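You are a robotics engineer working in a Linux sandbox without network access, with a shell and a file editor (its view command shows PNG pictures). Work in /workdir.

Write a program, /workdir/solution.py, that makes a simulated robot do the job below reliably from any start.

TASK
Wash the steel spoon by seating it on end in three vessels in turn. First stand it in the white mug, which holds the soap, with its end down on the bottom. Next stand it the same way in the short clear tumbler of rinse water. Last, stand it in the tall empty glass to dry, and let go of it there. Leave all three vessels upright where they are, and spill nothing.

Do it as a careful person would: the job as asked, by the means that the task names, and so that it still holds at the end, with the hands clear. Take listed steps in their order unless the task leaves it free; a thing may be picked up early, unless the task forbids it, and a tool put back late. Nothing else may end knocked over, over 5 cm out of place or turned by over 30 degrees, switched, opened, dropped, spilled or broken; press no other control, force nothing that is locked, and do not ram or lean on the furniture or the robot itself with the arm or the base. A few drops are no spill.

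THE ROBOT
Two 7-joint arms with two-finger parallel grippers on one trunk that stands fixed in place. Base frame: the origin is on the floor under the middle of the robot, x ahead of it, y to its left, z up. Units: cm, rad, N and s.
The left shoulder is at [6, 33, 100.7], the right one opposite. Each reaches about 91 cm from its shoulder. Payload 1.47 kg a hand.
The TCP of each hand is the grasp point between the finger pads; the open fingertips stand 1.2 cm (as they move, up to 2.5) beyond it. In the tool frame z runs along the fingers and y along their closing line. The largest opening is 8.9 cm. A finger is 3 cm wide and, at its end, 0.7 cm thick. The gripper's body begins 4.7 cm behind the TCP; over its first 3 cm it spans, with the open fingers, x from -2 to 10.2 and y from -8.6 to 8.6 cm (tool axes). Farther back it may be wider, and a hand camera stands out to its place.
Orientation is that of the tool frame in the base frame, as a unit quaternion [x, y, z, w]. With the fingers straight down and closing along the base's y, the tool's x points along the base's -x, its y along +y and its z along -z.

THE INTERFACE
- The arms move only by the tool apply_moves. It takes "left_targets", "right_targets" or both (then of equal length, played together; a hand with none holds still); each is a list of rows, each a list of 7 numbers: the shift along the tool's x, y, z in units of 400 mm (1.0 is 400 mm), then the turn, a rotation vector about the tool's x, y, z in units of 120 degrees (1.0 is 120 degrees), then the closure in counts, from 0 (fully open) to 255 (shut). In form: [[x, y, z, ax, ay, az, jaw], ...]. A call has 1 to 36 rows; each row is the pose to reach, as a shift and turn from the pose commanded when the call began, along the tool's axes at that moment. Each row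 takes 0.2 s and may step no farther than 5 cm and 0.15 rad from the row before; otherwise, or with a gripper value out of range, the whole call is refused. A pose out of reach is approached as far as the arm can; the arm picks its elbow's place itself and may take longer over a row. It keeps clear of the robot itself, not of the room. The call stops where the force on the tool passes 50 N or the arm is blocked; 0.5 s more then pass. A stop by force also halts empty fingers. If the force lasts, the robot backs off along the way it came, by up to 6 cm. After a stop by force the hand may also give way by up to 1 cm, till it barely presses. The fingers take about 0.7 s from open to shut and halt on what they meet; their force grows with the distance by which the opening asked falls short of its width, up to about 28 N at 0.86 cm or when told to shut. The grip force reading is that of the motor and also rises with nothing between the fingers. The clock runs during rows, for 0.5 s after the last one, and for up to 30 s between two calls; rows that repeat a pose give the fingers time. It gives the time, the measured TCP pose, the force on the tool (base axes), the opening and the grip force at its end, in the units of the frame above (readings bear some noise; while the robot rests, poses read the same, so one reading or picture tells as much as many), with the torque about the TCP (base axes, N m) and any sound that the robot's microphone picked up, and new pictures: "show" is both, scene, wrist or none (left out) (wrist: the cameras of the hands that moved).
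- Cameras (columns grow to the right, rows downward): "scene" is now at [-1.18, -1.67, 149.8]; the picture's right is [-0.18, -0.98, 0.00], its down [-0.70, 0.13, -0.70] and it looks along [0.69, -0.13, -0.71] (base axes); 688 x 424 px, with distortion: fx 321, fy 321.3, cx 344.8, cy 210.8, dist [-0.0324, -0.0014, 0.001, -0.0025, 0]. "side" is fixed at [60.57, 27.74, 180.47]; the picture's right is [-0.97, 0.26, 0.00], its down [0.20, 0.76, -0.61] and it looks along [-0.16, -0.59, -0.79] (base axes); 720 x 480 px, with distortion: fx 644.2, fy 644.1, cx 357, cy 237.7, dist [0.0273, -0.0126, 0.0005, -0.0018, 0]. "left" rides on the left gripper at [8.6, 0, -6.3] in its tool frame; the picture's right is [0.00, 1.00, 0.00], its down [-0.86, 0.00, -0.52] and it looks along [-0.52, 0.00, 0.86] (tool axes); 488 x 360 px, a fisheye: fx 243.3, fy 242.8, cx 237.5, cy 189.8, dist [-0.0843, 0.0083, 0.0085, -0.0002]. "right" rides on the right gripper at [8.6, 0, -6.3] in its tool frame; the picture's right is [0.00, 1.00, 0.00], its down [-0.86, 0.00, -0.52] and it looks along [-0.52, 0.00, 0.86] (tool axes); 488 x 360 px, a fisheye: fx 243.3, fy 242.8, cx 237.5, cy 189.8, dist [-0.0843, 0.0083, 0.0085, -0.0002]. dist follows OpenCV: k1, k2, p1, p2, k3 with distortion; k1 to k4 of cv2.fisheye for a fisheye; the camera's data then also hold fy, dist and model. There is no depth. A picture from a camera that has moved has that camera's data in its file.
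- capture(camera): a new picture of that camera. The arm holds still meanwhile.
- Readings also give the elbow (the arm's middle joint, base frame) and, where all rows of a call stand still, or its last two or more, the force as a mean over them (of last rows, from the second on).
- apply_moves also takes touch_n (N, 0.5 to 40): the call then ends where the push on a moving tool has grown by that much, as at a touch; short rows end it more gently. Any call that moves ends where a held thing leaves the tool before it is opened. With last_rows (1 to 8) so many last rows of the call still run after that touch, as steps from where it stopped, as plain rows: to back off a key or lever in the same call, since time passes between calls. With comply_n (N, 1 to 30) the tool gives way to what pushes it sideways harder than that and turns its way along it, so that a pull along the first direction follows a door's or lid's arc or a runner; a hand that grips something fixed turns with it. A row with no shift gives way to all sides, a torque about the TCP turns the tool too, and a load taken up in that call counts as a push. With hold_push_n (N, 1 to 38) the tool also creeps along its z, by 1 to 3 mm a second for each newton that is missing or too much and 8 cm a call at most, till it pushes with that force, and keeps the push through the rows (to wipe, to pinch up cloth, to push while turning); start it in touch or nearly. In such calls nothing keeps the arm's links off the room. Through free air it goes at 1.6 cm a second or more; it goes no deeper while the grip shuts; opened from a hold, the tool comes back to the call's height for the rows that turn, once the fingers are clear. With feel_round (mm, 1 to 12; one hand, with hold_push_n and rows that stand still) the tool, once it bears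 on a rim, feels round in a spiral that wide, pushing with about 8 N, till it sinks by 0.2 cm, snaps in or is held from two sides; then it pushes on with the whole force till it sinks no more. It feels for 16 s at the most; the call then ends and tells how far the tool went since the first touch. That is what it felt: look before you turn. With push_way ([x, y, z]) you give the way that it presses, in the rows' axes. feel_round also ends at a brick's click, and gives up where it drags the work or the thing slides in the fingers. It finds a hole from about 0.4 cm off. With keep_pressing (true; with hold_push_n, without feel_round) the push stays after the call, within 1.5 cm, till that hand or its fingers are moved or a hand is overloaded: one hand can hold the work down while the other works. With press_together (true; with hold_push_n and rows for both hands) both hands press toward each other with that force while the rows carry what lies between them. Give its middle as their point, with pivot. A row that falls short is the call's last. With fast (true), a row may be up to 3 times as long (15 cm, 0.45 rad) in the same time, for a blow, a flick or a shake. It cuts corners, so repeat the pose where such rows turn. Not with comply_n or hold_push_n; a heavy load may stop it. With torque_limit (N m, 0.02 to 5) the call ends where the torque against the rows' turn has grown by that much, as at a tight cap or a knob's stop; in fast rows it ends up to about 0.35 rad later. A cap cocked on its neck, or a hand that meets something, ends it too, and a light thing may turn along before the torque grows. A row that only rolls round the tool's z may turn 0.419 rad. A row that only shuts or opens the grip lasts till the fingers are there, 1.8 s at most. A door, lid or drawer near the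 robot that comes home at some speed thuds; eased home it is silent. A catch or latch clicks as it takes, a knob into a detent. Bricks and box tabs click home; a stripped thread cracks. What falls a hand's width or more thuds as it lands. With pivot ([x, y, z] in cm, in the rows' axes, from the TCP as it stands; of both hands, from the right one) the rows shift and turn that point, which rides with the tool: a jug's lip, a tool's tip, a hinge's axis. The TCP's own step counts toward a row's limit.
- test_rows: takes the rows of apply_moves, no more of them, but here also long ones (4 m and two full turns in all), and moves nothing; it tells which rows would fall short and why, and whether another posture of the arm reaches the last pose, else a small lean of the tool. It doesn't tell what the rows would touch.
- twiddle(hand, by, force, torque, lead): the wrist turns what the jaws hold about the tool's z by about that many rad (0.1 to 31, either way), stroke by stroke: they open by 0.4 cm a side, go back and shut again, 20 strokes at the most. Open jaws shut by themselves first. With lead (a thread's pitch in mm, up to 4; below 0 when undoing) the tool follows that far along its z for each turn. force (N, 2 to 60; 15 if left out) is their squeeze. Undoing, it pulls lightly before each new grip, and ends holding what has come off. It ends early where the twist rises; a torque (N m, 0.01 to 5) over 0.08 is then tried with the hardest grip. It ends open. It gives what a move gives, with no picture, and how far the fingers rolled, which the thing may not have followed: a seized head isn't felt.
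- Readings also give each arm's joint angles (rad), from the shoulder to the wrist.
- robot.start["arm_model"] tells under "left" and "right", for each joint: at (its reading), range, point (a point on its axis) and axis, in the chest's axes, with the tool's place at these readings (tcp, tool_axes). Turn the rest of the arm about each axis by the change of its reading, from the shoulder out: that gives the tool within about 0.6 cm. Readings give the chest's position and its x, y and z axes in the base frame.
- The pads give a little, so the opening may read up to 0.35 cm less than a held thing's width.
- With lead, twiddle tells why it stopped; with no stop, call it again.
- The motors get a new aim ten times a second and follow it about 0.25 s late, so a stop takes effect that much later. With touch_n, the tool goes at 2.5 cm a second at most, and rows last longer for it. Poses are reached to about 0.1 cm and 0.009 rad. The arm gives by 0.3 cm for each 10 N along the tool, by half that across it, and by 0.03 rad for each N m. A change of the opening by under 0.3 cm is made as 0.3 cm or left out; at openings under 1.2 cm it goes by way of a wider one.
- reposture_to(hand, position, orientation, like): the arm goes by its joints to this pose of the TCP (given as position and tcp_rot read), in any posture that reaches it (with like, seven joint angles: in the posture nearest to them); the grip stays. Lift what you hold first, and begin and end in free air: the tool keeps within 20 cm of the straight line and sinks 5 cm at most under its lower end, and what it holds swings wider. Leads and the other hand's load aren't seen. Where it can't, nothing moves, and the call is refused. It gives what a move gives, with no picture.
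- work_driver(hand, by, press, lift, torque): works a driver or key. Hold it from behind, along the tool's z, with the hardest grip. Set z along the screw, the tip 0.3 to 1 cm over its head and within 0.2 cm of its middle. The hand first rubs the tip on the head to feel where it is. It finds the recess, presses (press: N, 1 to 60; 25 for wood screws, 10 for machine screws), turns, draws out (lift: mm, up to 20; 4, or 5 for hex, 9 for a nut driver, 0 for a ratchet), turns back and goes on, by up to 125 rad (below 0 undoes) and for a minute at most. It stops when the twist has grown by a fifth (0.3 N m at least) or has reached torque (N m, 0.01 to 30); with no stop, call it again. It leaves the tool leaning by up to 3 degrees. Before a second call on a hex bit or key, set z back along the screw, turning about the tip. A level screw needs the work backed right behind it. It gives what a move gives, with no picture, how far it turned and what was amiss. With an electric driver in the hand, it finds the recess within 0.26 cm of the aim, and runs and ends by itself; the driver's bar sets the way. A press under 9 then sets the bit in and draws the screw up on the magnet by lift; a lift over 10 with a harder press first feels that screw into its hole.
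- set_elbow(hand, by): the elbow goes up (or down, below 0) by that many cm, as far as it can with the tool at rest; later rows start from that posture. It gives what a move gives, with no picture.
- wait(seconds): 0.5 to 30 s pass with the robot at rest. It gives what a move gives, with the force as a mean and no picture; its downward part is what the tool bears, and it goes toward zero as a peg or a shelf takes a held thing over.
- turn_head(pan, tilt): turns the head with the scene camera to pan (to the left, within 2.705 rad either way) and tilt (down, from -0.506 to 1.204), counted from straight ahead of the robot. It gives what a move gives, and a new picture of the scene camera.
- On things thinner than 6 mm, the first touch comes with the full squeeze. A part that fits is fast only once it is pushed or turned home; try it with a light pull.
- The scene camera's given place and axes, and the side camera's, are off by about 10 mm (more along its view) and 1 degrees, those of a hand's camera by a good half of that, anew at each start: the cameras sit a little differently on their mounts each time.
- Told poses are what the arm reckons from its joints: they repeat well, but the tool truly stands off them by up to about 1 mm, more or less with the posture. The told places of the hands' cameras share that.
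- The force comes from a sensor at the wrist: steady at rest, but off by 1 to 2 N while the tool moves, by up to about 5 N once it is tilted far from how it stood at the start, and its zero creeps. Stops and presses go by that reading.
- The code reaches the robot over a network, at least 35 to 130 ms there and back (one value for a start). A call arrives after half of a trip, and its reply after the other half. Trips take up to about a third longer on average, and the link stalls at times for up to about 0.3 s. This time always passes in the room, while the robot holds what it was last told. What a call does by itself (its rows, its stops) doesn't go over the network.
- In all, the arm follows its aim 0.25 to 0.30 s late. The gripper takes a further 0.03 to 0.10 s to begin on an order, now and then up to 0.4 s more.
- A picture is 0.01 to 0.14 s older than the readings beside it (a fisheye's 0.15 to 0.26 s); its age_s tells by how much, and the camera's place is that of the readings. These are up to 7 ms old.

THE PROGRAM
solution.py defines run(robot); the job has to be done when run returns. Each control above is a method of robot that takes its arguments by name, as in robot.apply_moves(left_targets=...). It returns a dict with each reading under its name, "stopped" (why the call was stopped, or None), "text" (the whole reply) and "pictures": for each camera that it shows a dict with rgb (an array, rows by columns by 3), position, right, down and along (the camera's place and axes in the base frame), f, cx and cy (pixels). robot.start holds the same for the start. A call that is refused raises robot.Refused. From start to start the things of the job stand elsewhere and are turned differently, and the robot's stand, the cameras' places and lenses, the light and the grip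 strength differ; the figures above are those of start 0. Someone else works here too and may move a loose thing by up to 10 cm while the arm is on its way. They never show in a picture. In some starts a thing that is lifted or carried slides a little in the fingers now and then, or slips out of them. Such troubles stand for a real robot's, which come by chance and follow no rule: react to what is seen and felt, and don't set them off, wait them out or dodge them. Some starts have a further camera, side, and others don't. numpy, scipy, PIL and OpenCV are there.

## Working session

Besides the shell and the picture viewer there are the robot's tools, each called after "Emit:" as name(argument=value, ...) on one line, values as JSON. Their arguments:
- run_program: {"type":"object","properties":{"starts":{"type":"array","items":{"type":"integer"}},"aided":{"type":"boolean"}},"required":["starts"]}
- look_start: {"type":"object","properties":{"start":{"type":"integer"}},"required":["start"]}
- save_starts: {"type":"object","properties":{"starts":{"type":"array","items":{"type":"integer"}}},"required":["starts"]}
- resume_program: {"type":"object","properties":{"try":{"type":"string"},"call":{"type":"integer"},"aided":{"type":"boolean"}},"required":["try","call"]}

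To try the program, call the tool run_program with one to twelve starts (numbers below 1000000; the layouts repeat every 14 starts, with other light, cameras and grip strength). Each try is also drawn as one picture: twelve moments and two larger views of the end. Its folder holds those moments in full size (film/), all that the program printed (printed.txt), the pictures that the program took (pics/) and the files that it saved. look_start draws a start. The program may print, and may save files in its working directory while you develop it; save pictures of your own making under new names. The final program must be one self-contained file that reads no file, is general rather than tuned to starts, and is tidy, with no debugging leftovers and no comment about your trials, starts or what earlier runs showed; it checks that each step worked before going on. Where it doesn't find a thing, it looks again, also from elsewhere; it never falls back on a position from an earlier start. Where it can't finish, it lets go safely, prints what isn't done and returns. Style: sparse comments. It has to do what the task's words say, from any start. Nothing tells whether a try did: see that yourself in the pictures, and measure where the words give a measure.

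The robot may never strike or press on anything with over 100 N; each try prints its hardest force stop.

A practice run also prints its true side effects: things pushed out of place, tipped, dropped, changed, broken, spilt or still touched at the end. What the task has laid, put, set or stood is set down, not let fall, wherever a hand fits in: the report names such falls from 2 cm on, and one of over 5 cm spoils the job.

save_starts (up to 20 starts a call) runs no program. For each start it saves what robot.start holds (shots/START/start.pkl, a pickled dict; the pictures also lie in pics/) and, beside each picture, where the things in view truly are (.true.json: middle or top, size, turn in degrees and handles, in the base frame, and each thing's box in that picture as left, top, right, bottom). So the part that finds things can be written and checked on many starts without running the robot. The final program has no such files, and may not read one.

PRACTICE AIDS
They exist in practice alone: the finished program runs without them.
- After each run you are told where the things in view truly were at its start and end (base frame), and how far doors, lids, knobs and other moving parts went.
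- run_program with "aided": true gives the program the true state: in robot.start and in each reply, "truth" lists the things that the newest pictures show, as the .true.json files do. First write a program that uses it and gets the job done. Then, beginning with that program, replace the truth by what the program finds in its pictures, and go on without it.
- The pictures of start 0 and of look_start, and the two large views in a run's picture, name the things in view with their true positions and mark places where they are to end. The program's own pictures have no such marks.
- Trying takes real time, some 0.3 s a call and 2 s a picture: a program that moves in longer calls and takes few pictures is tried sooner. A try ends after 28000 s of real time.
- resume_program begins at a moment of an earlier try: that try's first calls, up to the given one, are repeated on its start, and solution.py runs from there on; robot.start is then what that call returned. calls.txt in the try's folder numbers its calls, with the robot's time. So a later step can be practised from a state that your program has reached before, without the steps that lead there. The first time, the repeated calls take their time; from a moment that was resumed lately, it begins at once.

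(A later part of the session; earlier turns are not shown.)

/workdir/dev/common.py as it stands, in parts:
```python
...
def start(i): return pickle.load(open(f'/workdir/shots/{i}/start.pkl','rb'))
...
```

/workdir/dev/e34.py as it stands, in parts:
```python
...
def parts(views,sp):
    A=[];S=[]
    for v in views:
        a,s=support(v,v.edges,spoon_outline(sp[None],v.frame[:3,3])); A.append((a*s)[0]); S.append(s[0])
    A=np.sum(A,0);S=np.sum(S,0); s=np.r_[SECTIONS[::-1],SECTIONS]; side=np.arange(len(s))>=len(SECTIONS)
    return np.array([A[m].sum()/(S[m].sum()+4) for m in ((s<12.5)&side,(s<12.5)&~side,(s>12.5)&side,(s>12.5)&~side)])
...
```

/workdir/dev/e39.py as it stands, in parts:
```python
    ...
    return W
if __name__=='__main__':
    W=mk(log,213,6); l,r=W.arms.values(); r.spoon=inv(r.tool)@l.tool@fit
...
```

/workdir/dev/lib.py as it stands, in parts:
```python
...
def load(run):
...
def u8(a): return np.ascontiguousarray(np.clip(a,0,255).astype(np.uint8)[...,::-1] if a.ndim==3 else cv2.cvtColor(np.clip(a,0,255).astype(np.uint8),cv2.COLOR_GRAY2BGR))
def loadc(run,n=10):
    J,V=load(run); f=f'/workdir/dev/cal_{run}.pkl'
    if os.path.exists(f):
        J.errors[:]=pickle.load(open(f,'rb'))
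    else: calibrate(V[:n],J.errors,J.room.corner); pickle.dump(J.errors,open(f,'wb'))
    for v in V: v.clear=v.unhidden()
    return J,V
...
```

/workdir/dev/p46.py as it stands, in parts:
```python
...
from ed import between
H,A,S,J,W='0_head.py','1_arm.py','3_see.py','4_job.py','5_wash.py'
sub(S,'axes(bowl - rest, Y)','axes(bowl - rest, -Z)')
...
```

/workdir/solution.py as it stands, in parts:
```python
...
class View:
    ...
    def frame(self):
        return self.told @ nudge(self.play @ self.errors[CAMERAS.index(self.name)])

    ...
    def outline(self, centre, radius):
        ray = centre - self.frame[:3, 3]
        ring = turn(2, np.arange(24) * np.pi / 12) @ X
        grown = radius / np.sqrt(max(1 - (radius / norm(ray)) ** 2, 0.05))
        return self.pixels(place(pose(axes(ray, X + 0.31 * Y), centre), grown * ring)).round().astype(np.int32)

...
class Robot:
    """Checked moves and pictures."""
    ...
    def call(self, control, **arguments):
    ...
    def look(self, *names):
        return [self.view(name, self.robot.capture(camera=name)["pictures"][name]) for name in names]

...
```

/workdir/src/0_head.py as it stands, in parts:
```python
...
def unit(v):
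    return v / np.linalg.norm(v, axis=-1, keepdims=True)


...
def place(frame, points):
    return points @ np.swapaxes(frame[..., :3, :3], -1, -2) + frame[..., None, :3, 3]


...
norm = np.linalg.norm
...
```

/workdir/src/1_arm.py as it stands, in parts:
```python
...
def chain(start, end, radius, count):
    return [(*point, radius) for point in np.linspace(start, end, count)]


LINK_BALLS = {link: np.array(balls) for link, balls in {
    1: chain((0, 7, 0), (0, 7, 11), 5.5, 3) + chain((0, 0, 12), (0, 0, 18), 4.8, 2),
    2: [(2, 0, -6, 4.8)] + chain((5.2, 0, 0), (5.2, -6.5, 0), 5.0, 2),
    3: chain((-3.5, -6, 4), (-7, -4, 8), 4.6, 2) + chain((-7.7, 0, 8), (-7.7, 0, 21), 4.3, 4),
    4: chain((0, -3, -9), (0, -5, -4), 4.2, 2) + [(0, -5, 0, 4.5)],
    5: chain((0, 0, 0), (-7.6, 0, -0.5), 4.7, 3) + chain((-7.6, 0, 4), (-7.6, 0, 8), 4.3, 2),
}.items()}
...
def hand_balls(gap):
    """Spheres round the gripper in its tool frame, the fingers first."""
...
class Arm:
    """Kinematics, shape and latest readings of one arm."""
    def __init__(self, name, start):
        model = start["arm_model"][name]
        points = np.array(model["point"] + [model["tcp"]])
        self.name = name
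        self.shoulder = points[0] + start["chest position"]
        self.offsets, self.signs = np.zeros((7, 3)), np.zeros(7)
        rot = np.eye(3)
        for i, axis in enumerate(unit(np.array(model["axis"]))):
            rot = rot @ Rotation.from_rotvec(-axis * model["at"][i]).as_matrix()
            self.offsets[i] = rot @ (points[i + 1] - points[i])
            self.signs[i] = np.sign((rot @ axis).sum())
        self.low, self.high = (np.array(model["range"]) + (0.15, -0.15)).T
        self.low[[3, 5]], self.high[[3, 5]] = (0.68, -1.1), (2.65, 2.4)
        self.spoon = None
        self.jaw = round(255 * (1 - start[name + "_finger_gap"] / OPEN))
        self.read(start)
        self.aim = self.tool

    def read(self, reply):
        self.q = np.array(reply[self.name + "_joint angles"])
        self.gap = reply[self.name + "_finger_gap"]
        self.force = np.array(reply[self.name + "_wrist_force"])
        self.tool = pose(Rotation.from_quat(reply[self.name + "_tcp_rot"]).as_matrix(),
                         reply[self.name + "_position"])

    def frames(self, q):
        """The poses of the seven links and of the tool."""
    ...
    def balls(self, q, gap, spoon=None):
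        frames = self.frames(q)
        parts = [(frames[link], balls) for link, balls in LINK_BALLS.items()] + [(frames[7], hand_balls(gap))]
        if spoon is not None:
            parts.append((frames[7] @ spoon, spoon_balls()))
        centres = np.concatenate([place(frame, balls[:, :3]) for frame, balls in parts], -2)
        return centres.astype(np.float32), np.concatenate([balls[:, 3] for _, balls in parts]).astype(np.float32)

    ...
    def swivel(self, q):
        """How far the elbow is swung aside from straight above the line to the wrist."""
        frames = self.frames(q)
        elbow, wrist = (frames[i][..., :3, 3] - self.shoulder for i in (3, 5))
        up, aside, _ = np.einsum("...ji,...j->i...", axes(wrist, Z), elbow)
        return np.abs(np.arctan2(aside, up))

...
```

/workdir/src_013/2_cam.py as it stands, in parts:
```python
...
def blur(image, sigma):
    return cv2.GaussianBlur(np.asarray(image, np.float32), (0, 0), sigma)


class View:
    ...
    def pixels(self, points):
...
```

View /workdir/runs/017_start33/film.png

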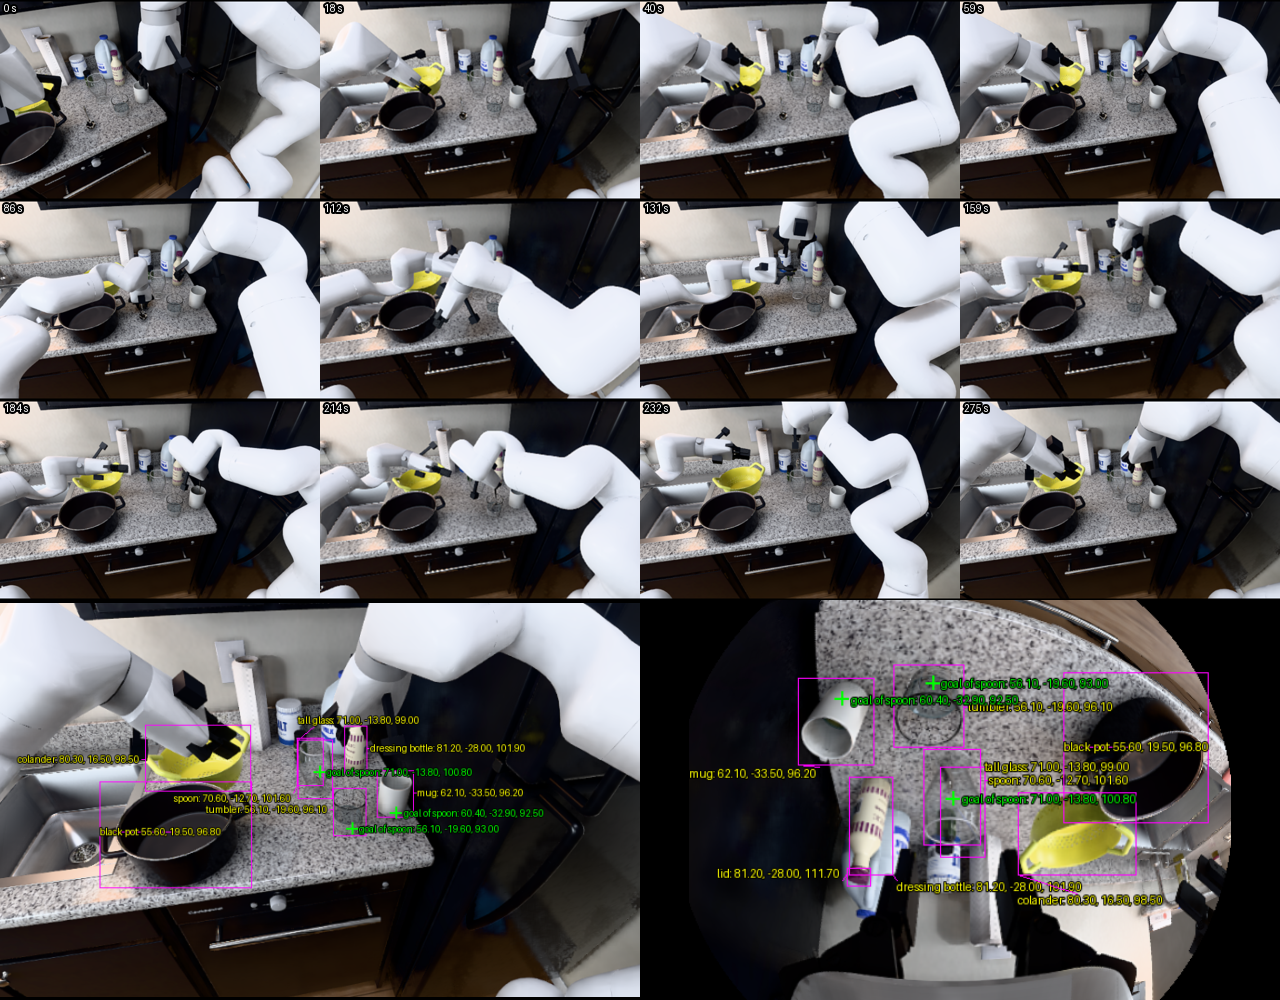

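```bash
cd /workdir/dev; cat lib.py slim.py; cat > e44.py <<'E'
from lib import *
log,notes=pickle.load(open('/workdir/runs/017_start33/log.pkl','rb'))
A={h:Arm(h,log[0][2]) for h in ('left','right')}
for n in range(67,86):
    name,k,r=log[n]
    if 'left_position' not in r: continue
    ql,qr=(np.array(r[h+'_joint angles']) for h in A)
    (a,ra),(b,rb)=A['left'].balls(ql,r['left_finger_gap']),A['right'].balls(qr,r['right_finger_gap'])
    d=norm(a[:,None]-b,axis=2)-ra[:,None]-rb
    print(n,name,k.get('hand'),r['time'],'like',np.round(k.get('like',0),2))
    print('   L',ql,r['left_elbow'],r['left_position'],'\n   R',qr,r['right_elbow'],r['right_position'],'d %.1f'%d.min(),np.unravel_index(d.argmin(),d.shape),'sw',A['left'].swivel(ql).round(2),A['right'].swivel(qr).round(2))
print(log[79][2]['text'])
E
python3 e44.py | cut -c1-220
```

```text
from common import *; from show import grid; import time,os
np.set_printoptions(suppress=True,linewidth=200,precision=2)
exec(''.join(open(f).read() for f in sorted(glob.glob('/workdir/src/[0-9]_*.py'))))
def dbg(*a): pass
def note(*a,**k): pass
class Fake:
    def __init__(s,st): s.start=st
def load(run):
    log,notes=pickle.load(open(glob.glob(f'/workdir/runs/{run}/log.pkl')[0],'rb'))
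    J=Robot(Fake(log[0][2])); V=[]; T={}
    for n,(name,k,r) in enumerate(log):
        if 'left_position' in r:
            for a in J.arms.values(): a.read(r)
        T={**T,**{t['name']:t for t in r.get('truth',[])}}
        if name=='capture':
            v=J.view(k['camera'],r['pictures'][k['camera']]); v.n=n; v.T=T; v.tools={h:a.tool for h,a in J.arms.items()}; V.append(v)
    J.i=int(run.split('start')[1]); J.room=Room(pose(at=off(J.i)+[42,-38,91.5])); J.log=log; J.notes=notes
    return J,V
def u8(a): return np.ascontiguousarray(np.clip(a,0,255).astype(np.uint8)[...,::-1] if a.ndim==3 else cv2.cvtColor(np.clip(a,0,255).astype(np.uint8),cv2.COLOR_GRAY2BGR))
def loadc(run,n=10):
    J,V=load(run); f=f'/workdir/dev/cal_{run}.pkl'
    if os.path.exists(f):
        J.errors[:]=pickle.load(open(f,'rb'))
    else: calibrate(V[:n],J.errors,J.room.corner); pickle.dump(J.errors,open(f,'wb'))
    for v in V: v.clear=v.unhidden()
    return J,V
def tpos(T,n):
    c=np.array(T[n]['centre'][:2]); a=np.radians(T[n]['yaw'])
    return c-(n=='mug')*1.85*np.array([np.cos(a),np.sin(a)])
def tspoon(T): return pose(turn(2,np.radians(T['spoon']['yaw'])),[*T['spoon']['centre'][:2],91.5])@pose(at=(-9.45,0,0))
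RUNS=['007_start%d'%i for i in (0,1,2,4,5,6,7,8,11,12,13,17)]
def crop(v,img,c,size,out=320):
    uv=v.pixels(c[None])[0]; w=int(np.clip(size/v.grain(c),80,400))
    M=np.float32([[out/w,0,out/2-uv[0]*out/w],[0,out/w,out/2-uv[1]*out/w]]); return cv2.warpAffine(img,M,(out,out),flags=cv2.INTER_CUBIC),M
import pickle,glob,os
def slim():
    D=pickle.load(open('slim.pkl','rb')) if os.path.exists('slim.pkl') else {}
    for f in sorted(glob.glob('/workdir/runs/*/log.pkl')):
        run=f.split('/')[-2]
        if run in D or run<'005': continue
        L=pickle.load(open(f,'rb')); log=L[0] if isinstance(L,tuple) else L
        D[run]=[(n,k,{a:b for a,b in r.items() if a not in('pictures',)}) for n,k,r in log]
    pickle.dump(D,open('slim.pkl','wb')); return D
67 apply_moves None 92.8 like 0
   L [ 0.43  0.61  0.31  1.1  -0.31  1.31  0.74] [24.41, 22.81, 121.79] [62.08, -3.93, 102.23] 
   R [ 2.43  0.75 -2.58  1.96  0.63  1.36  2.45] [-4.79, -20.07, 125.19] [44.96, -20.41, 122.8] d 8.8 (np.int64(16), np.int64(34)) sw 0.19 0.81
68 apply_moves None 97.6 like 0
   L [ 0.43  0.61  0.31  1.1  -0.31  1.31  0.74] [24.41, 22.81, 121.79] [62.08, -3.92, 102.23] 
   R [ 2.43  0.75 -2.58  1.96  0.63  1.36  2.45] [-4.79, -20.07, 125.19] [44.95, -20.41, 122.8] d 10.2 (np.int64(16), np.int64(53)) sw 0.19 0.81
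69 reposture_to left 99.6 like [ 0.23  0.58  0.47  0.99 -0.    1.49  0.35]
   L [ 0.24  0.59  0.47  0.98 -0.    1.51  0.36] [25.11, 26.01, 122.42] [58.68, -3.12, 108.78] 
   R [ 2.43  0.75 -2.58  1.96  0.63  1.36  2.45] [-4.81, -20.0, 125.19] [44.94, -20.38, 122.8] d 16.2 (np.int64(56), np.int64(34)) sw 0.3 0.81
70 reposture_to left 101.0 like [ 0.03  0.56  0.63  0.89  0.31  1.68 -0.04]
   L [ 0.02  0.55  0.64  0.89  0.3   1.67 -0.04] [24.91, 29.39, 123.49] [54.32, -1.88, 118.74] 
   R [ 2.43  0.75 -2.58  1.96  0.63  1.36  2.45] [-4.81, -20.0, 125.19] [44.94, -20.38, 122.81] d 15.4 (np.int64(40), np.int64(34)) sw 0.4 0.81
71 reposture_to left 103.3 like [ 0.02  0.37  0.73  1.08  0.13  1.48 -0.68]
   L [ 0.04  0.37  0.71  1.07  0.13  1.49 -0.67] [20.21, 28.99, 126.5] [52.24, -4.69, 121.04] 
   R [ 2.43  0.75 -2.58  1.96  0.63  1.36  2.45] [-4.81, -20.0, 125.19] [44.93, -20.4, 122.81] d 10.3 (np.int64(60), np.int64(63)) sw 0.32 0.81
72 reposture_to left 104.8 like [-0.14  0.52  0.91  1.2   0.3   1.27 -1.11]
   L [-0.13  0.51  0.89  1.21  0.32  1.26 -1.13] [23.61, 31.21, 124.7] [54.85, -8.21, 116.64] 
   R [ 2.43  0.75 -2.58  1.96  0.63  1.36  2.45] [-4.81, -20.0, 125.19] [44.94, -20.4, 122.81] d 11.3 (np.int64(40), np.int64(34)) sw 0.46 0.81
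73 reposture_to left 105.9 like [-0.23  0.61  1.02  1.28  0.4   1.14 -1.38]
   L [-0.23  0.6   1.    1.28  0.41  1.14 -1.38] [25.52, 32.91, 123.21] [56.51, -9.3, 115.49] 
   R [ 2.43  0.75 -2.58  1.96  0.63  1.36  2.45] [-4.81, -20.0, 125.19] [44.93, -20.41, 122.81] d 12.2 (np.int64(40), np.int64(34)) sw 0.57 0.81
74 reposture_to left 107.0 like [-0.33  0.7   1.13  1.35  0.5   1.01 -1.65]
   L [-0.33  0.69  1.11  1.36  0.53  1.01 -1.66] [26.9, 35.1, 121.81] [58.51, -9.3, 115.11] 
   R [ 2.43  0.75 -2.58  1.96  0.63  1.36  2.45] [-4.81, -20.0, 125.19] [44.93, -20.4, 122.81] d 13.6 (np.int64(40), np.int64(34)) sw 0.67 0.81
75 reposture_to left 108.2 like [-0.43  0.8   1.24  1.43  0.61  0.88 -1.92]
   L [-0.43  0.8   1.24  1.42  0.61  0.88 -1.92] [28.28, 37.69, 119.91] [60.64, -8.47, 115.54] 
   R [ 2.43  0.75 -2.58  1.96  0.63  1.36  2.45] [-4.81, -20.0, 125.19] [44.93, -20.4, 122.81] d 15.5 (np.int64(40), np.int64(34)) sw 0.82 0.81
76 reposture_to right 110.9 like [ 2.46  0.61 -2.33  1.97  0.77  1.34  2.42]
   L [-0.43  0.8   1.24  1.42  0.6   0.88 -1.92] [28.28, 37.69, 119.91] [60.67, -8.45, 115.45] 
   R [ 2.42  0.64 -2.32  1.96  0.8   1.37  2.4 ] [-2.41, -20.4, 126.29] [44.89, -8.24, 115.31] d 9.3 (np.int64(53), np.int64(22)) sw 0.82 0.73
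77 reposture_to right 112.0 like [ 2.5   0.48 -2.09  1.97  0.92  1.32  2.39]
   L [-0.43  0.8   1.24  1.42  0.6   0.88 -1.92] [28.28, 37.69, 119.91] [60.68, -8.43, 115.45] 
   R [ 2.44  0.53 -2.07  1.97  0.96  1.36  2.37] [-0.58, -21.3, 127.31] [39.48, 3.65, 109.26] d 11.4 (np.int64(55), np.int64(50)) sw 0.82 0.62
78 reposture_to right 114.0 like [ 2.54  0.28 -1.74  1.98  1.12  1.29  2.35]
   L [-0.43  0.8   1.24  1.42  0.6   0.88 -1.92] [28.28, 37.69, 119.91] [60.66, -8.46, 115.45] 
   R [ 2.52  0.32 -1.74  1.98  1.15  1.31  2.34] [2.21, -24.01, 128.8] [24.46, 16.95, 105.92] d 14.1 (np.int64(13), np.int64(64)) sw 0.82 0.37
79 reposture_to right 115.3 like [ 2.61  0.01 -1.25  1.99  1.42  1.24  2.3 ]
   L [-0.43  0.81  1.24  1.42  0.61  0.88 -1.92] [28.3, 37.69, 119.79] [60.56, -8.38, 115.5] 
   R [ 2.45  0.14 -1.47  2.04  1.31  1.45  2.23] [5.7, -26.02, 129.61] [11.91, 18.87, 107.34] d 10.9 (np.int64(3), np.int64(22)) sw 0.82 0.16
80 apply_moves None 119.8 like 0
   L [-0.43  0.8   1.24  1.42  0.6   0.88 -1.92] [28.3, 37.71, 119.91] [60.69, -8.45, 115.47] 
   R [ 2.45  0.14 -1.49  2.04  1.31  1.44  2.23] [5.9, -26.11, 129.72] [12.86, 18.7, 107.43] d 10.8 (np.int64(3), np.int64(22)) sw 0.82 0.16
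81 reposture_to left 120.9 like [-0.5   0.79  1.27  1.49  0.71  0.92 -2.17]
   L [-0.51  0.79  1.28  1.5   0.7   0.91 -2.17] [27.61, 39.3, 120.21] [59.27, -7.15, 115.77] 
   R [ 2.45  0.14 -1.48  2.04  1.31  1.44  2.23] [5.8, -26.0, 129.6] [12.87, 18.73, 107.37] d 11.4 (np.int64(3), np.int64(22)) sw 0.82 0.16
82 reposture_to left 122.0 like [-0.58  0.78  1.3   1.56  0.81  0.95 -2.43]
   L [-0.58  0.78  1.31  1.57  0.81  0.95 -2.44] [26.89, 40.68, 120.49] [57.96, -5.82, 116.16] 
   R [ 2.45  0.14 -1.49  2.04  1.31  1.44  2.23] [5.8, -26.0, 129.6] [12.88, 18.73, 107.37] d 11.9 (np.int64(3), np.int64(22)) sw 0.82 0.16
83 reposture_to left 123.1 like [-0.65  0.77  1.33  1.63  0.91  0.99 -2.69]
   L [-0.65  0.78  1.34  1.63  0.9   0.98 -2.69] [26.09, 42.01, 120.79] [56.64, -4.55, 116.71] 
   R [ 2.45  0.14 -1.49  2.04  1.31  1.44  2.23] [5.8, -26.0, 129.6] [12.88, 18.73, 107.37] d 12.3 (np.int64(3), np.int64(22)) sw 0.82 0.16
84 reposture_to right 124.9 like [ 2.3   0.13 -1.44  1.84  1.2   1.45  1.83]
   L [-0.65  0.78  1.34  1.63  0.9   0.99 -2.69] [26.09, 41.89, 120.7] [56.69, -4.56, 116.73] 
   R [ 2.24  0.09 -1.36  1.84  1.18  1.42  1.84] [7.59, -26.82, 129.82] [19.55, 19.38, 113.88] d 9.0 (np.int64(60), np.int64(19)) sw 0.81 0.11
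85 reposture_to right 126.2 like [ 2.16  0.11 -1.4   1.64  1.1   1.46  1.44]
   L [-0.65  0.78  1.34  1.63  0.9   0.99 -2.69] [26.09, 41.89, 120.7] [56.69, -4.55, 116.73] 
   R [ 2.11  0.11 -1.35  1.63  1.09  1.46  1.44] [8.19, -26.7, 129.7] [26.17, 18.34, 120.66] d 10.5 (np.int64(60), np.int64(19)) sw 0.81 0.13
time: 115.3
left_position: [60.56, -8.38, 115.5]
left_tcp_rot: [-0.399, 0.678, -0.489, -0.377]
left_wrist_force: [0.9, 1.4, -0.7]
left_ft_torque: [-0.14, -0.02, -0.17]
left_finger_gap: 0.84
left_grasp_force: 25.6
left_joint angles: [-0.428, 0.805, 1.244, 1.424, 0.606, 0.878, -1.916]
left_elbow: [28.3, 37.69, 119.79]
right_position: [11.91, 18.87, 107.34]
right_tcp_rot: [-0.553, 0.635, 0.52, -0.143]
right_wrist_force: [-2.7, -3.1, -0.5]
right_ft_torque: [-0.05, -0.03, -0.04]
right_finger_gap: 3.41
right_grasp_force: 0.0
right_joint angles: [2.447, 0.143, -1.47, 2.037, 1.312, 1.445, 2.225]
right_elbow: [5.7, -26.02, 129.61]
the left upper arm leant on something, up to 33 N
chest position: [-0.11, 0.08, 100.71]
chest axes: [[1.0, 0.0001, 0.001], [-0.0001, 1.0, -0.0009], [-0.001, 0.0009, 1.0]]
head pan, tilt: [-0.171, 0.688]
stops so far: 1
stopped (left hand): the arm was blocked (upper arm on the other arm); the commanded pose is now the measured one
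```

```bash
cd /workdir/dev; cp ../solution.py sol_017.py; cp -r ../src ../src_017; cat > probe.py <<'E'


def run(robot):
    J=Robot(robot)
    for i,(pan,tilt) in enumerate(((1.1,1.0),(-1.1,1.0),(0,1.2))):
        J.call("turn_head",pan=pan,tilt=tilt); J.call("wait",seconds=1)
        v,=J.look("scene"); img=np.ascontiguousarray(v.rgb.astype(np.uint8)[...,::-1]); raw=img.copy()
        for c,r in zip(*v.body):
            if r>4 and (c-v.frame[:3,3])@v.frame[:3,2]>15: cv2.polylines(img,[v.outline(c,r)],True,(0,0,255),1)
        cv2.imwrite(f'shoulder{i}.png',np.hstack([raw,img]))
E
cat ../src/[0-9]_*.py probe.py > ../solution.py
```

```text
(no output)
```

Emit:
run_program(starts=[5], aided=true)

```text
start 5: the program ran to its end; ended at 12 s after 9 calls; force stops 0; side effects: none; picture: runs/018_start5/film.png
truly, at the start (base frame, cm): spoon middle [62.0, -4.0, 92.4], turned 180.0 degrees; mug middle [62.1, -33.5, 96.2], turned -19.0 degrees; tumbler middle [56.1, -19.6, 96.1], turned 170.0 degrees; tall glass middle [71.0, -13.8, 99.0], turned 174.0 degrees; black pot middle [55.6, 19.5, 96.8], turned -163.0 degrees
truly, at the end (base frame, cm): spoon middle [62.0, -4.0, 92.4], turned 180.0 degrees; mug middle [62.1, -33.5, 96.2], turned -19.0 degrees; tumbler middle [56.1, -19.6, 96.1], turned 170.0 degrees; tall glass middle [71.0, -13.8, 99.0], turned 174.0 degrees; black pot middle [55.6, 19.5, 96.8], turned -163.0 degrees
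```

```bash
cd /workdir; cp dev/sol_017.py solution.py; python3 -c "
import cv2,numpy as np
cv2.imwrite('dev/m0.png',np.vstack([cv2.imread(f'runs/018_start5/shoulder{i}.png') for i in range(3)]))"
```

```text
(no output)
```

View /workdir/dev/m0.png

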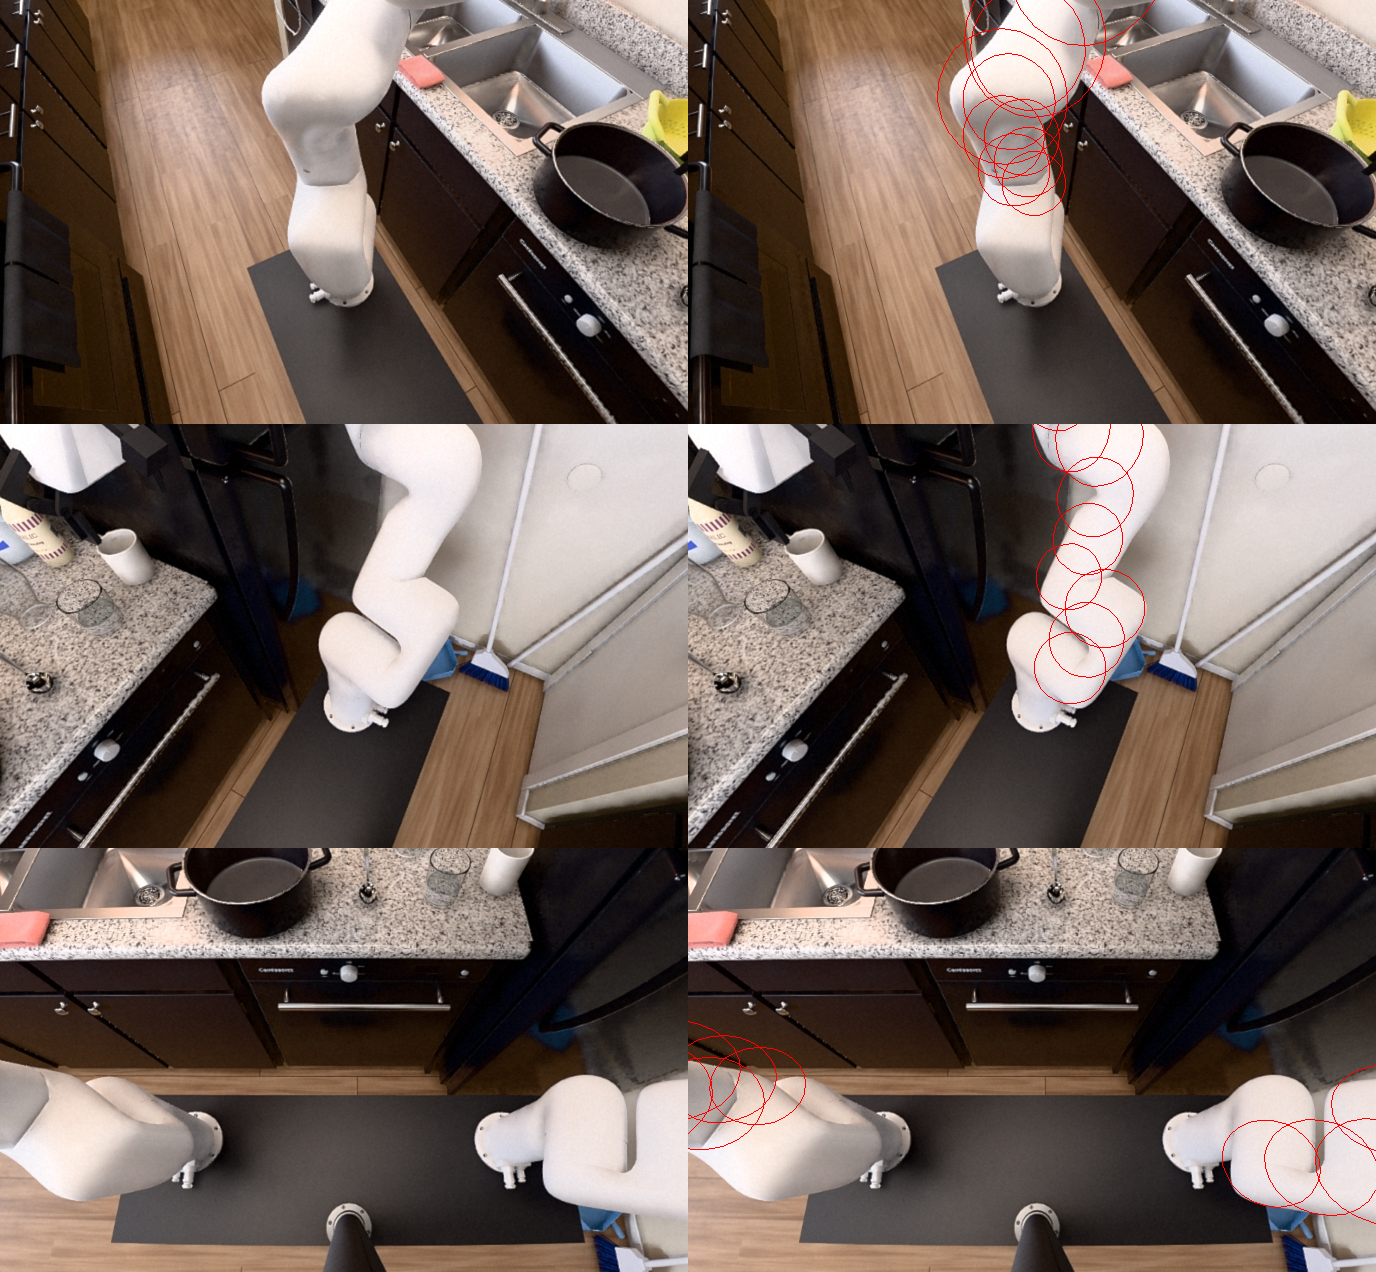

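```bash
cd /workdir/dev; cat > e45.py <<'E'
from lib import *
J,V=load('017_start28')
ims=[]
log=J.log
cands=[v for v in V if v.name in('scene','right') and v.n>110]
a=J.arms['left']
def draw(v,q,mirror):
    img=u8(v.rgb); F=a.frames(q)
    for link,balls in LINK_BALLS.items():
        b=balls*[1,mirror,1,1]
        for c,r in zip(place(F[link],b[:,:3]),b[:,3]):
            if (c-v.frame[:3,3])@v.frame[:3,2]>10: cv2.polylines(img,[v.outline(c,r)],True,(0,0,255) if mirror>0 else (0,160,0),1)
    return cv2.resize(img,(600,380))
sel=[v for v in cands if v.name=='scene']; print([v.n for v in sel])
for v in [sel[3],sel[5],sel[8],sel[11]]:
    last=[r for n,k,r in log[:v.n+1] if 'left_position' in r][-1]; q=np.array(last['left_joint angles'])
    ims.append(np.hstack([draw(v,q,1),draw(v,q,-1)]))
cv2.imwrite('m0.png',np.vstack(ims))
E
python3 e45.py
```

```text
[118, 130, 136, 153, 157, 183, 187, 194, 210, 214, 221, 239, 243, 250, 261]
```

View /workdir/dev/m0.png

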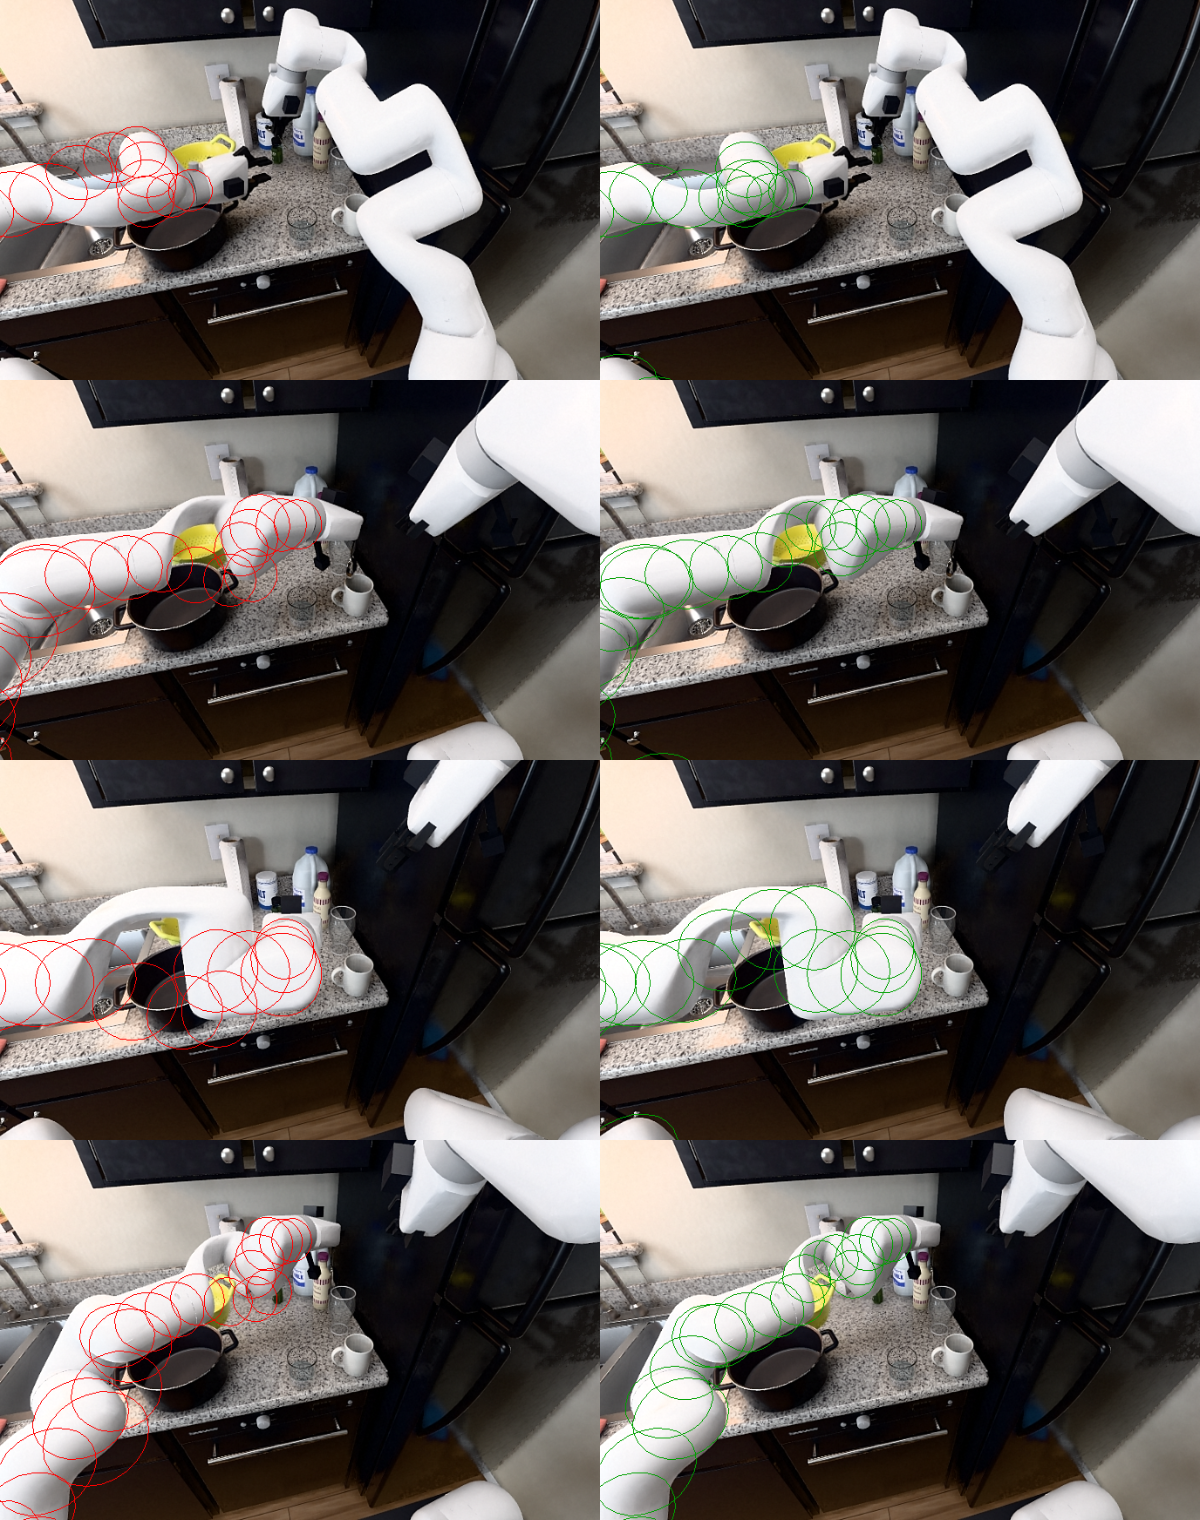

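```bash
cd /workdir/dev; cat ed.py; cat > p47.py <<'E'
import re
def sub(f,a,b,n=1):
    p='/workdir/src/'+f; s=open(p).read(); assert s.count(a)>=1,(f,a); open(p,'w').write(s.replace(a,b) if n==0 else s.replace(a,b,n))
if __name__=='__main__':
  sub('1_arm.py','''LINK_BALLS = {link: np.array(balls) for link, balls in {
    1: chain((0, 7, 0), (0, 7, 11), 5.5, 3) + chain((0, 0, 12), (0, 0, 18), 4.8, 2),
''','''# Spheres round the links of the right arm. The left arm is its mirror image.
LINK_BALLS = {link: np.array(balls) for link, balls in {
    0: chain((0, 0, -20), (0, 0, 0), 7.0, 3),
    1: chain((0, 7, 0), (0, 7, 11), 5.5, 3) + chain((0, 0, 12), (0, 0, 18), 4.8, 2),
''')
  sub('1_arm.py','''    5: chain((0, 0, 0), (-7.6, 0, -0.5), 4.7, 3) +''','''    5: chain((0, 2.5, 0), (-7.6, 0.5, -0.5), 4.7, 3) +''')
  sub('1_arm.py','''        self.shoulder = points[0] + start["chest position"]
''','''        self.mirror = (1, -1 if name == "left" else 1, 1, 1)
        self.shoulder = points[0] + start["chest position"]
''')
  sub('1_arm.py','''        parts = [(frames[link], balls) for link, balls in LINK_BALLS.items()] + [(frames[7], hand_balls(gap))]
''','''        parts = [(frames[link], balls * self.mirror) for link, balls in LINK_BALLS.items()]
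        parts.append((frames[7], hand_balls(gap)))
''')
E
python3 p47.py; cat > e46.py <<'E'
from lib import *; import sys
ims=[]
for run,ns in (('017_start28',(153,210,239,155,185,212)),('017_start33',(90,91,92,115,137,159))):
    J,V=load(run)
    for v in V:
        if v.n in ns:
            img=u8(v.rgb); m=np.zeros(img.shape[:2],np.uint8)
            for c,r in zip(*v.body):
                if r+1.5<norm(c-v.frame[:3,3])<3*(c-v.frame[:3,3])@v.frame[:3,2]: cv2.fillPoly(m,[v.outline(c,r)],255)
            cv2.drawContours(img,cv2.findContours(m,cv2.RETR_LIST,cv2.CHAIN_APPROX_NONE)[0],-1,(0,0,255),1)
            ims.append(img[:360,:488] if v.name!='scene' else img[20:380,60:548] if run[-2:]=='28' else img[:360,200:])
cv2.imwrite('m0.png',np.vstack([np.hstack(ims[i:i+3]) for i in range(0,len(ims)//3*3,3)]))
E
python3 e46.py
```

```text
def sub(f,a,b):
    f='/workdir/'+f; s=open(f).read(); assert s.count(a)==1,(f,a[:40],s.count(a)); open(f,'w').write(s.replace(a,b))
def between(f,a,b,new):
    f='/workdir/'+f; s=open(f).read(); i=s.index(a); j=s.index(b,i) if b else len(s); open(f,'w').write(s[:i]+new+s[j:])
```

View /workdir/dev/m0.png

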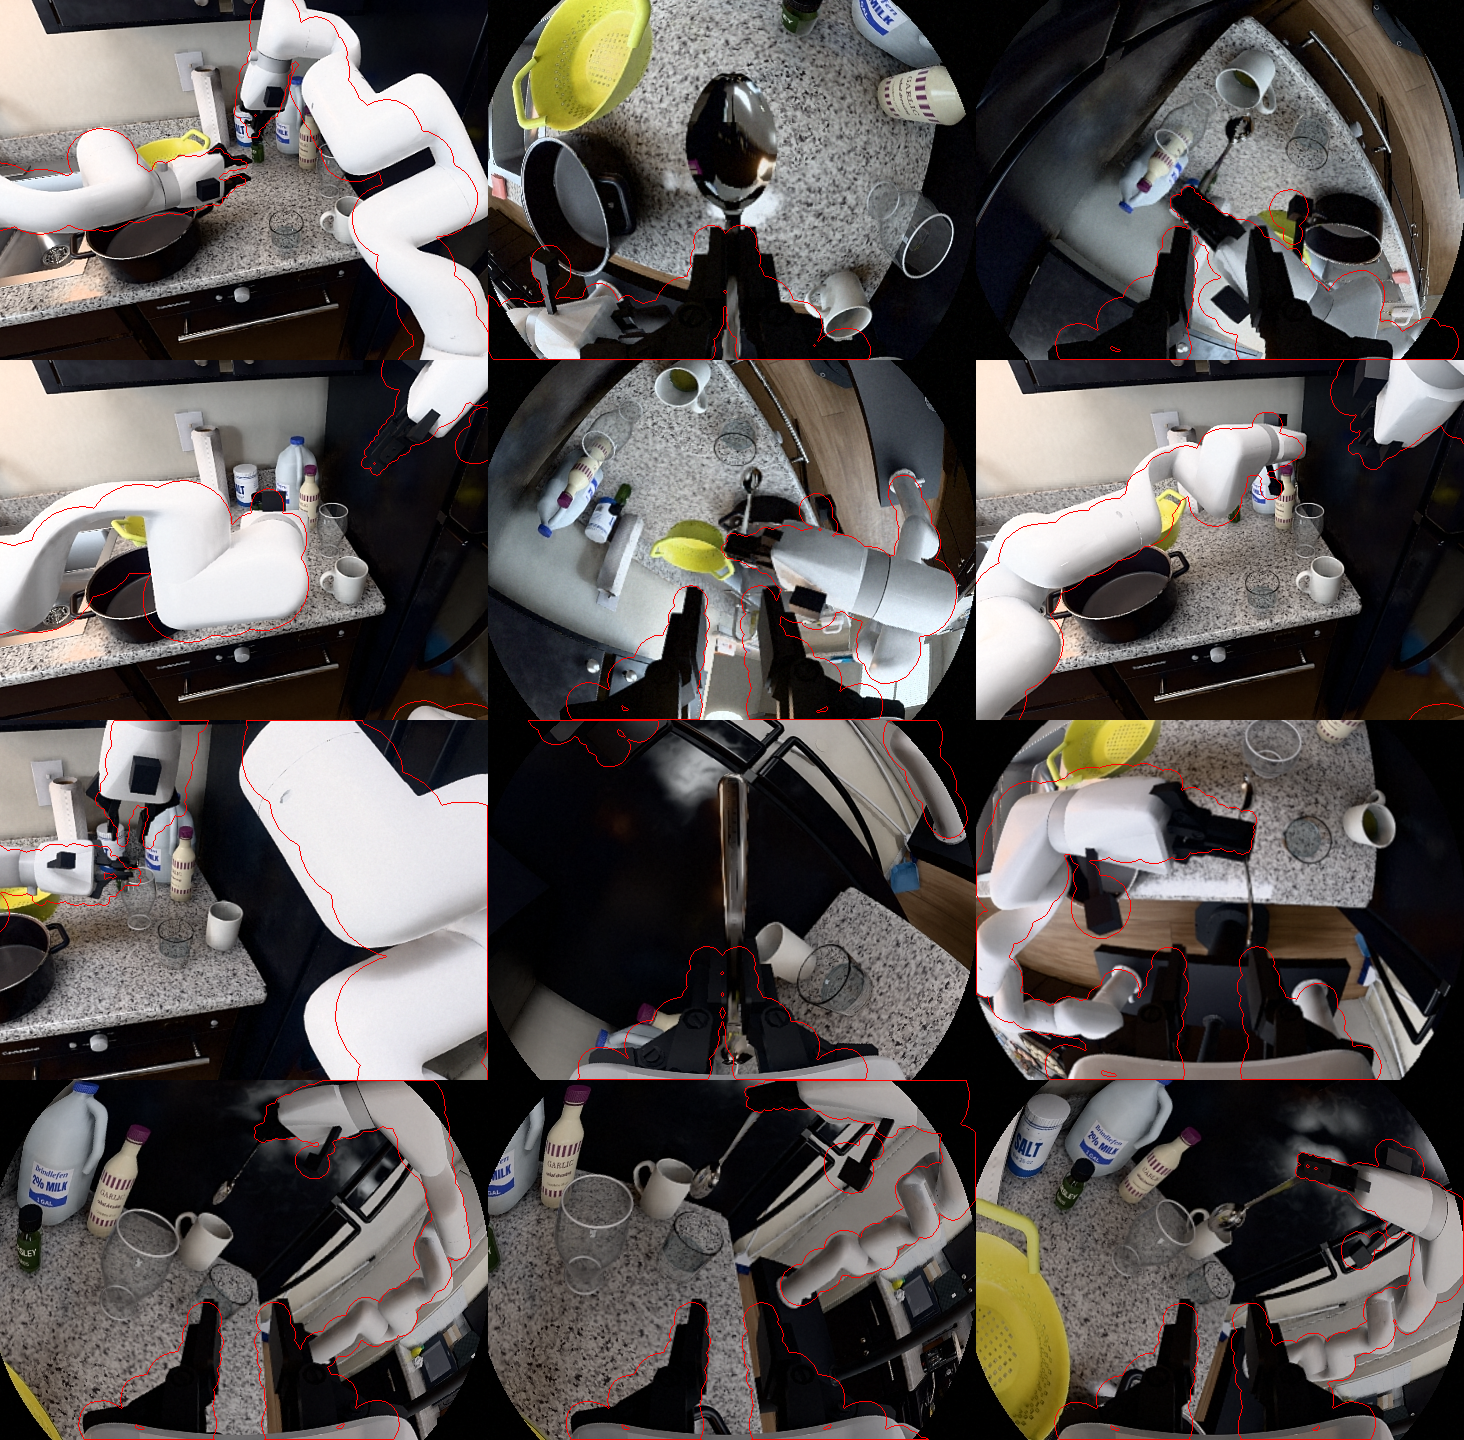

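```bash
cd /workdir/dev; cat > e47.py <<'E'
from lib import *
R={1:((-10,10),(-10,16),(-9,22)),2:((-8,14),(-14,12),(-16,9)),3:((-16,9),(-18,9),(-9,26)),4:((-9,9),(-14,9),(-18,8)),5:((-16,8),(-9,12),(-9,12))}
G={l:np.stack(np.meshgrid(*[np.arange(a,b+.1,1.) for a,b in r],indexing='ij'),-1) for l,r in R.items()}
out={l:np.zeros(g.shape[:3]) for l,g in G.items()}; cnt={l:np.zeros(g.shape[:3]) for l,g in G.items()}
for f in sorted(glob.glob('/workdir/runs/017_*/log.pkl')+glob.glob('/workdir/runs/008_*/log.pkl')):
    run=f.split('/')[-2]
    try: J,V=loadc(run)
    except Exception as e: print(run,e); continue
    for v in V:
        last=[r for n,k,r in J.log[:v.n+1] if 'left_position' in r][-1]
        g=v.gray; sd=np.sqrt(np.maximum(blur(g*g,1.5)-blur(g,1.5)**2,0))
        sat=(v.rgb.max(2)-v.rgb.min(2))/(g+10)
        rough=cv2.erode(np.uint8(sd>0.06*(g+10)),np.ones((7,7)))
        bad=np.float32((g<0.14*np.percentile(g,95))|(rough>0)|(sat>.45))
        for h,a in J.arms.items():
            if h==v.name: continue
            F=a.frames(np.array(last[h+'_joint angles']))
            for l,P in G.items():
                W=place(F[l],(P*a.mirror[:3]).reshape(-1,P.shape[2],3)); uv=v.pixels(W)
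                ok=(uv[...,0]>3)&(uv[...,0]<g.shape[1]-4)&(uv[...,1]>3)&(uv[...,1]<(g.shape[0]-4 if v.name=='scene' else 215))&(unit(W-v.frame[:3,3])@v.frame[:3,2]>.55)
                b=cv2.remap(bad,uv,None,cv2.INTER_NEAREST)
                out[l]+=(b*ok).reshape(P.shape[:3]); cnt[l]+=ok.reshape(P.shape[:3])
pickle.dump((G,out,cnt),open('carve.pkl','wb'))
E
timeout 570 python3 e47.py; cat > e48.py <<'E'
from lib import *
G,out,cnt=pickle.load(open('carve.pkl','rb')); rows=[]; S=9
for l,P in G.items():
    fr=out[l]/(cnt[l]+1); row=[]
    for ax,(i,j) in ((2,(0,1)),(1,(0,2)),(0,(1,2))):
        m=fr.min(ax); img=cv2.resize(u8(255*(1-np.clip(m/0.15,0,1))).transpose(1,0,2).copy(),None,fx=S,fy=S,interpolation=cv2.INTER_LINEAR)
        o=P[0,0,0]
        for b in LINK_BALLS[l]: cv2.circle(img,(int((b[i]-o[i]+.5)*S),int((b[j]-o[j]+.5)*S)),int(b[3]*S),(0,0,255),1)
        for u in range(-15,26,5):
            for w in range(-15,26,5): cv2.circle(img,(int((u-o[i]+.5)*S),int((w-o[j]+.5)*S)),4 if u==w==0 else 1,(255,80,0),-1)
        c=np.zeros((330,290,3),np.uint8); c[:img.shape[0],:img.shape[1]]=img; cv2.putText(c,f'{l} '+'xyz'[i]+'xyz'[j],(3,14),0,.5,(0,255,0)); row.append(c)
    rows.append(np.vstack(row))
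cv2.imwrite('m0.png',np.hstack(rows))
E
python3 e48.py
```

```text
(no output)
```

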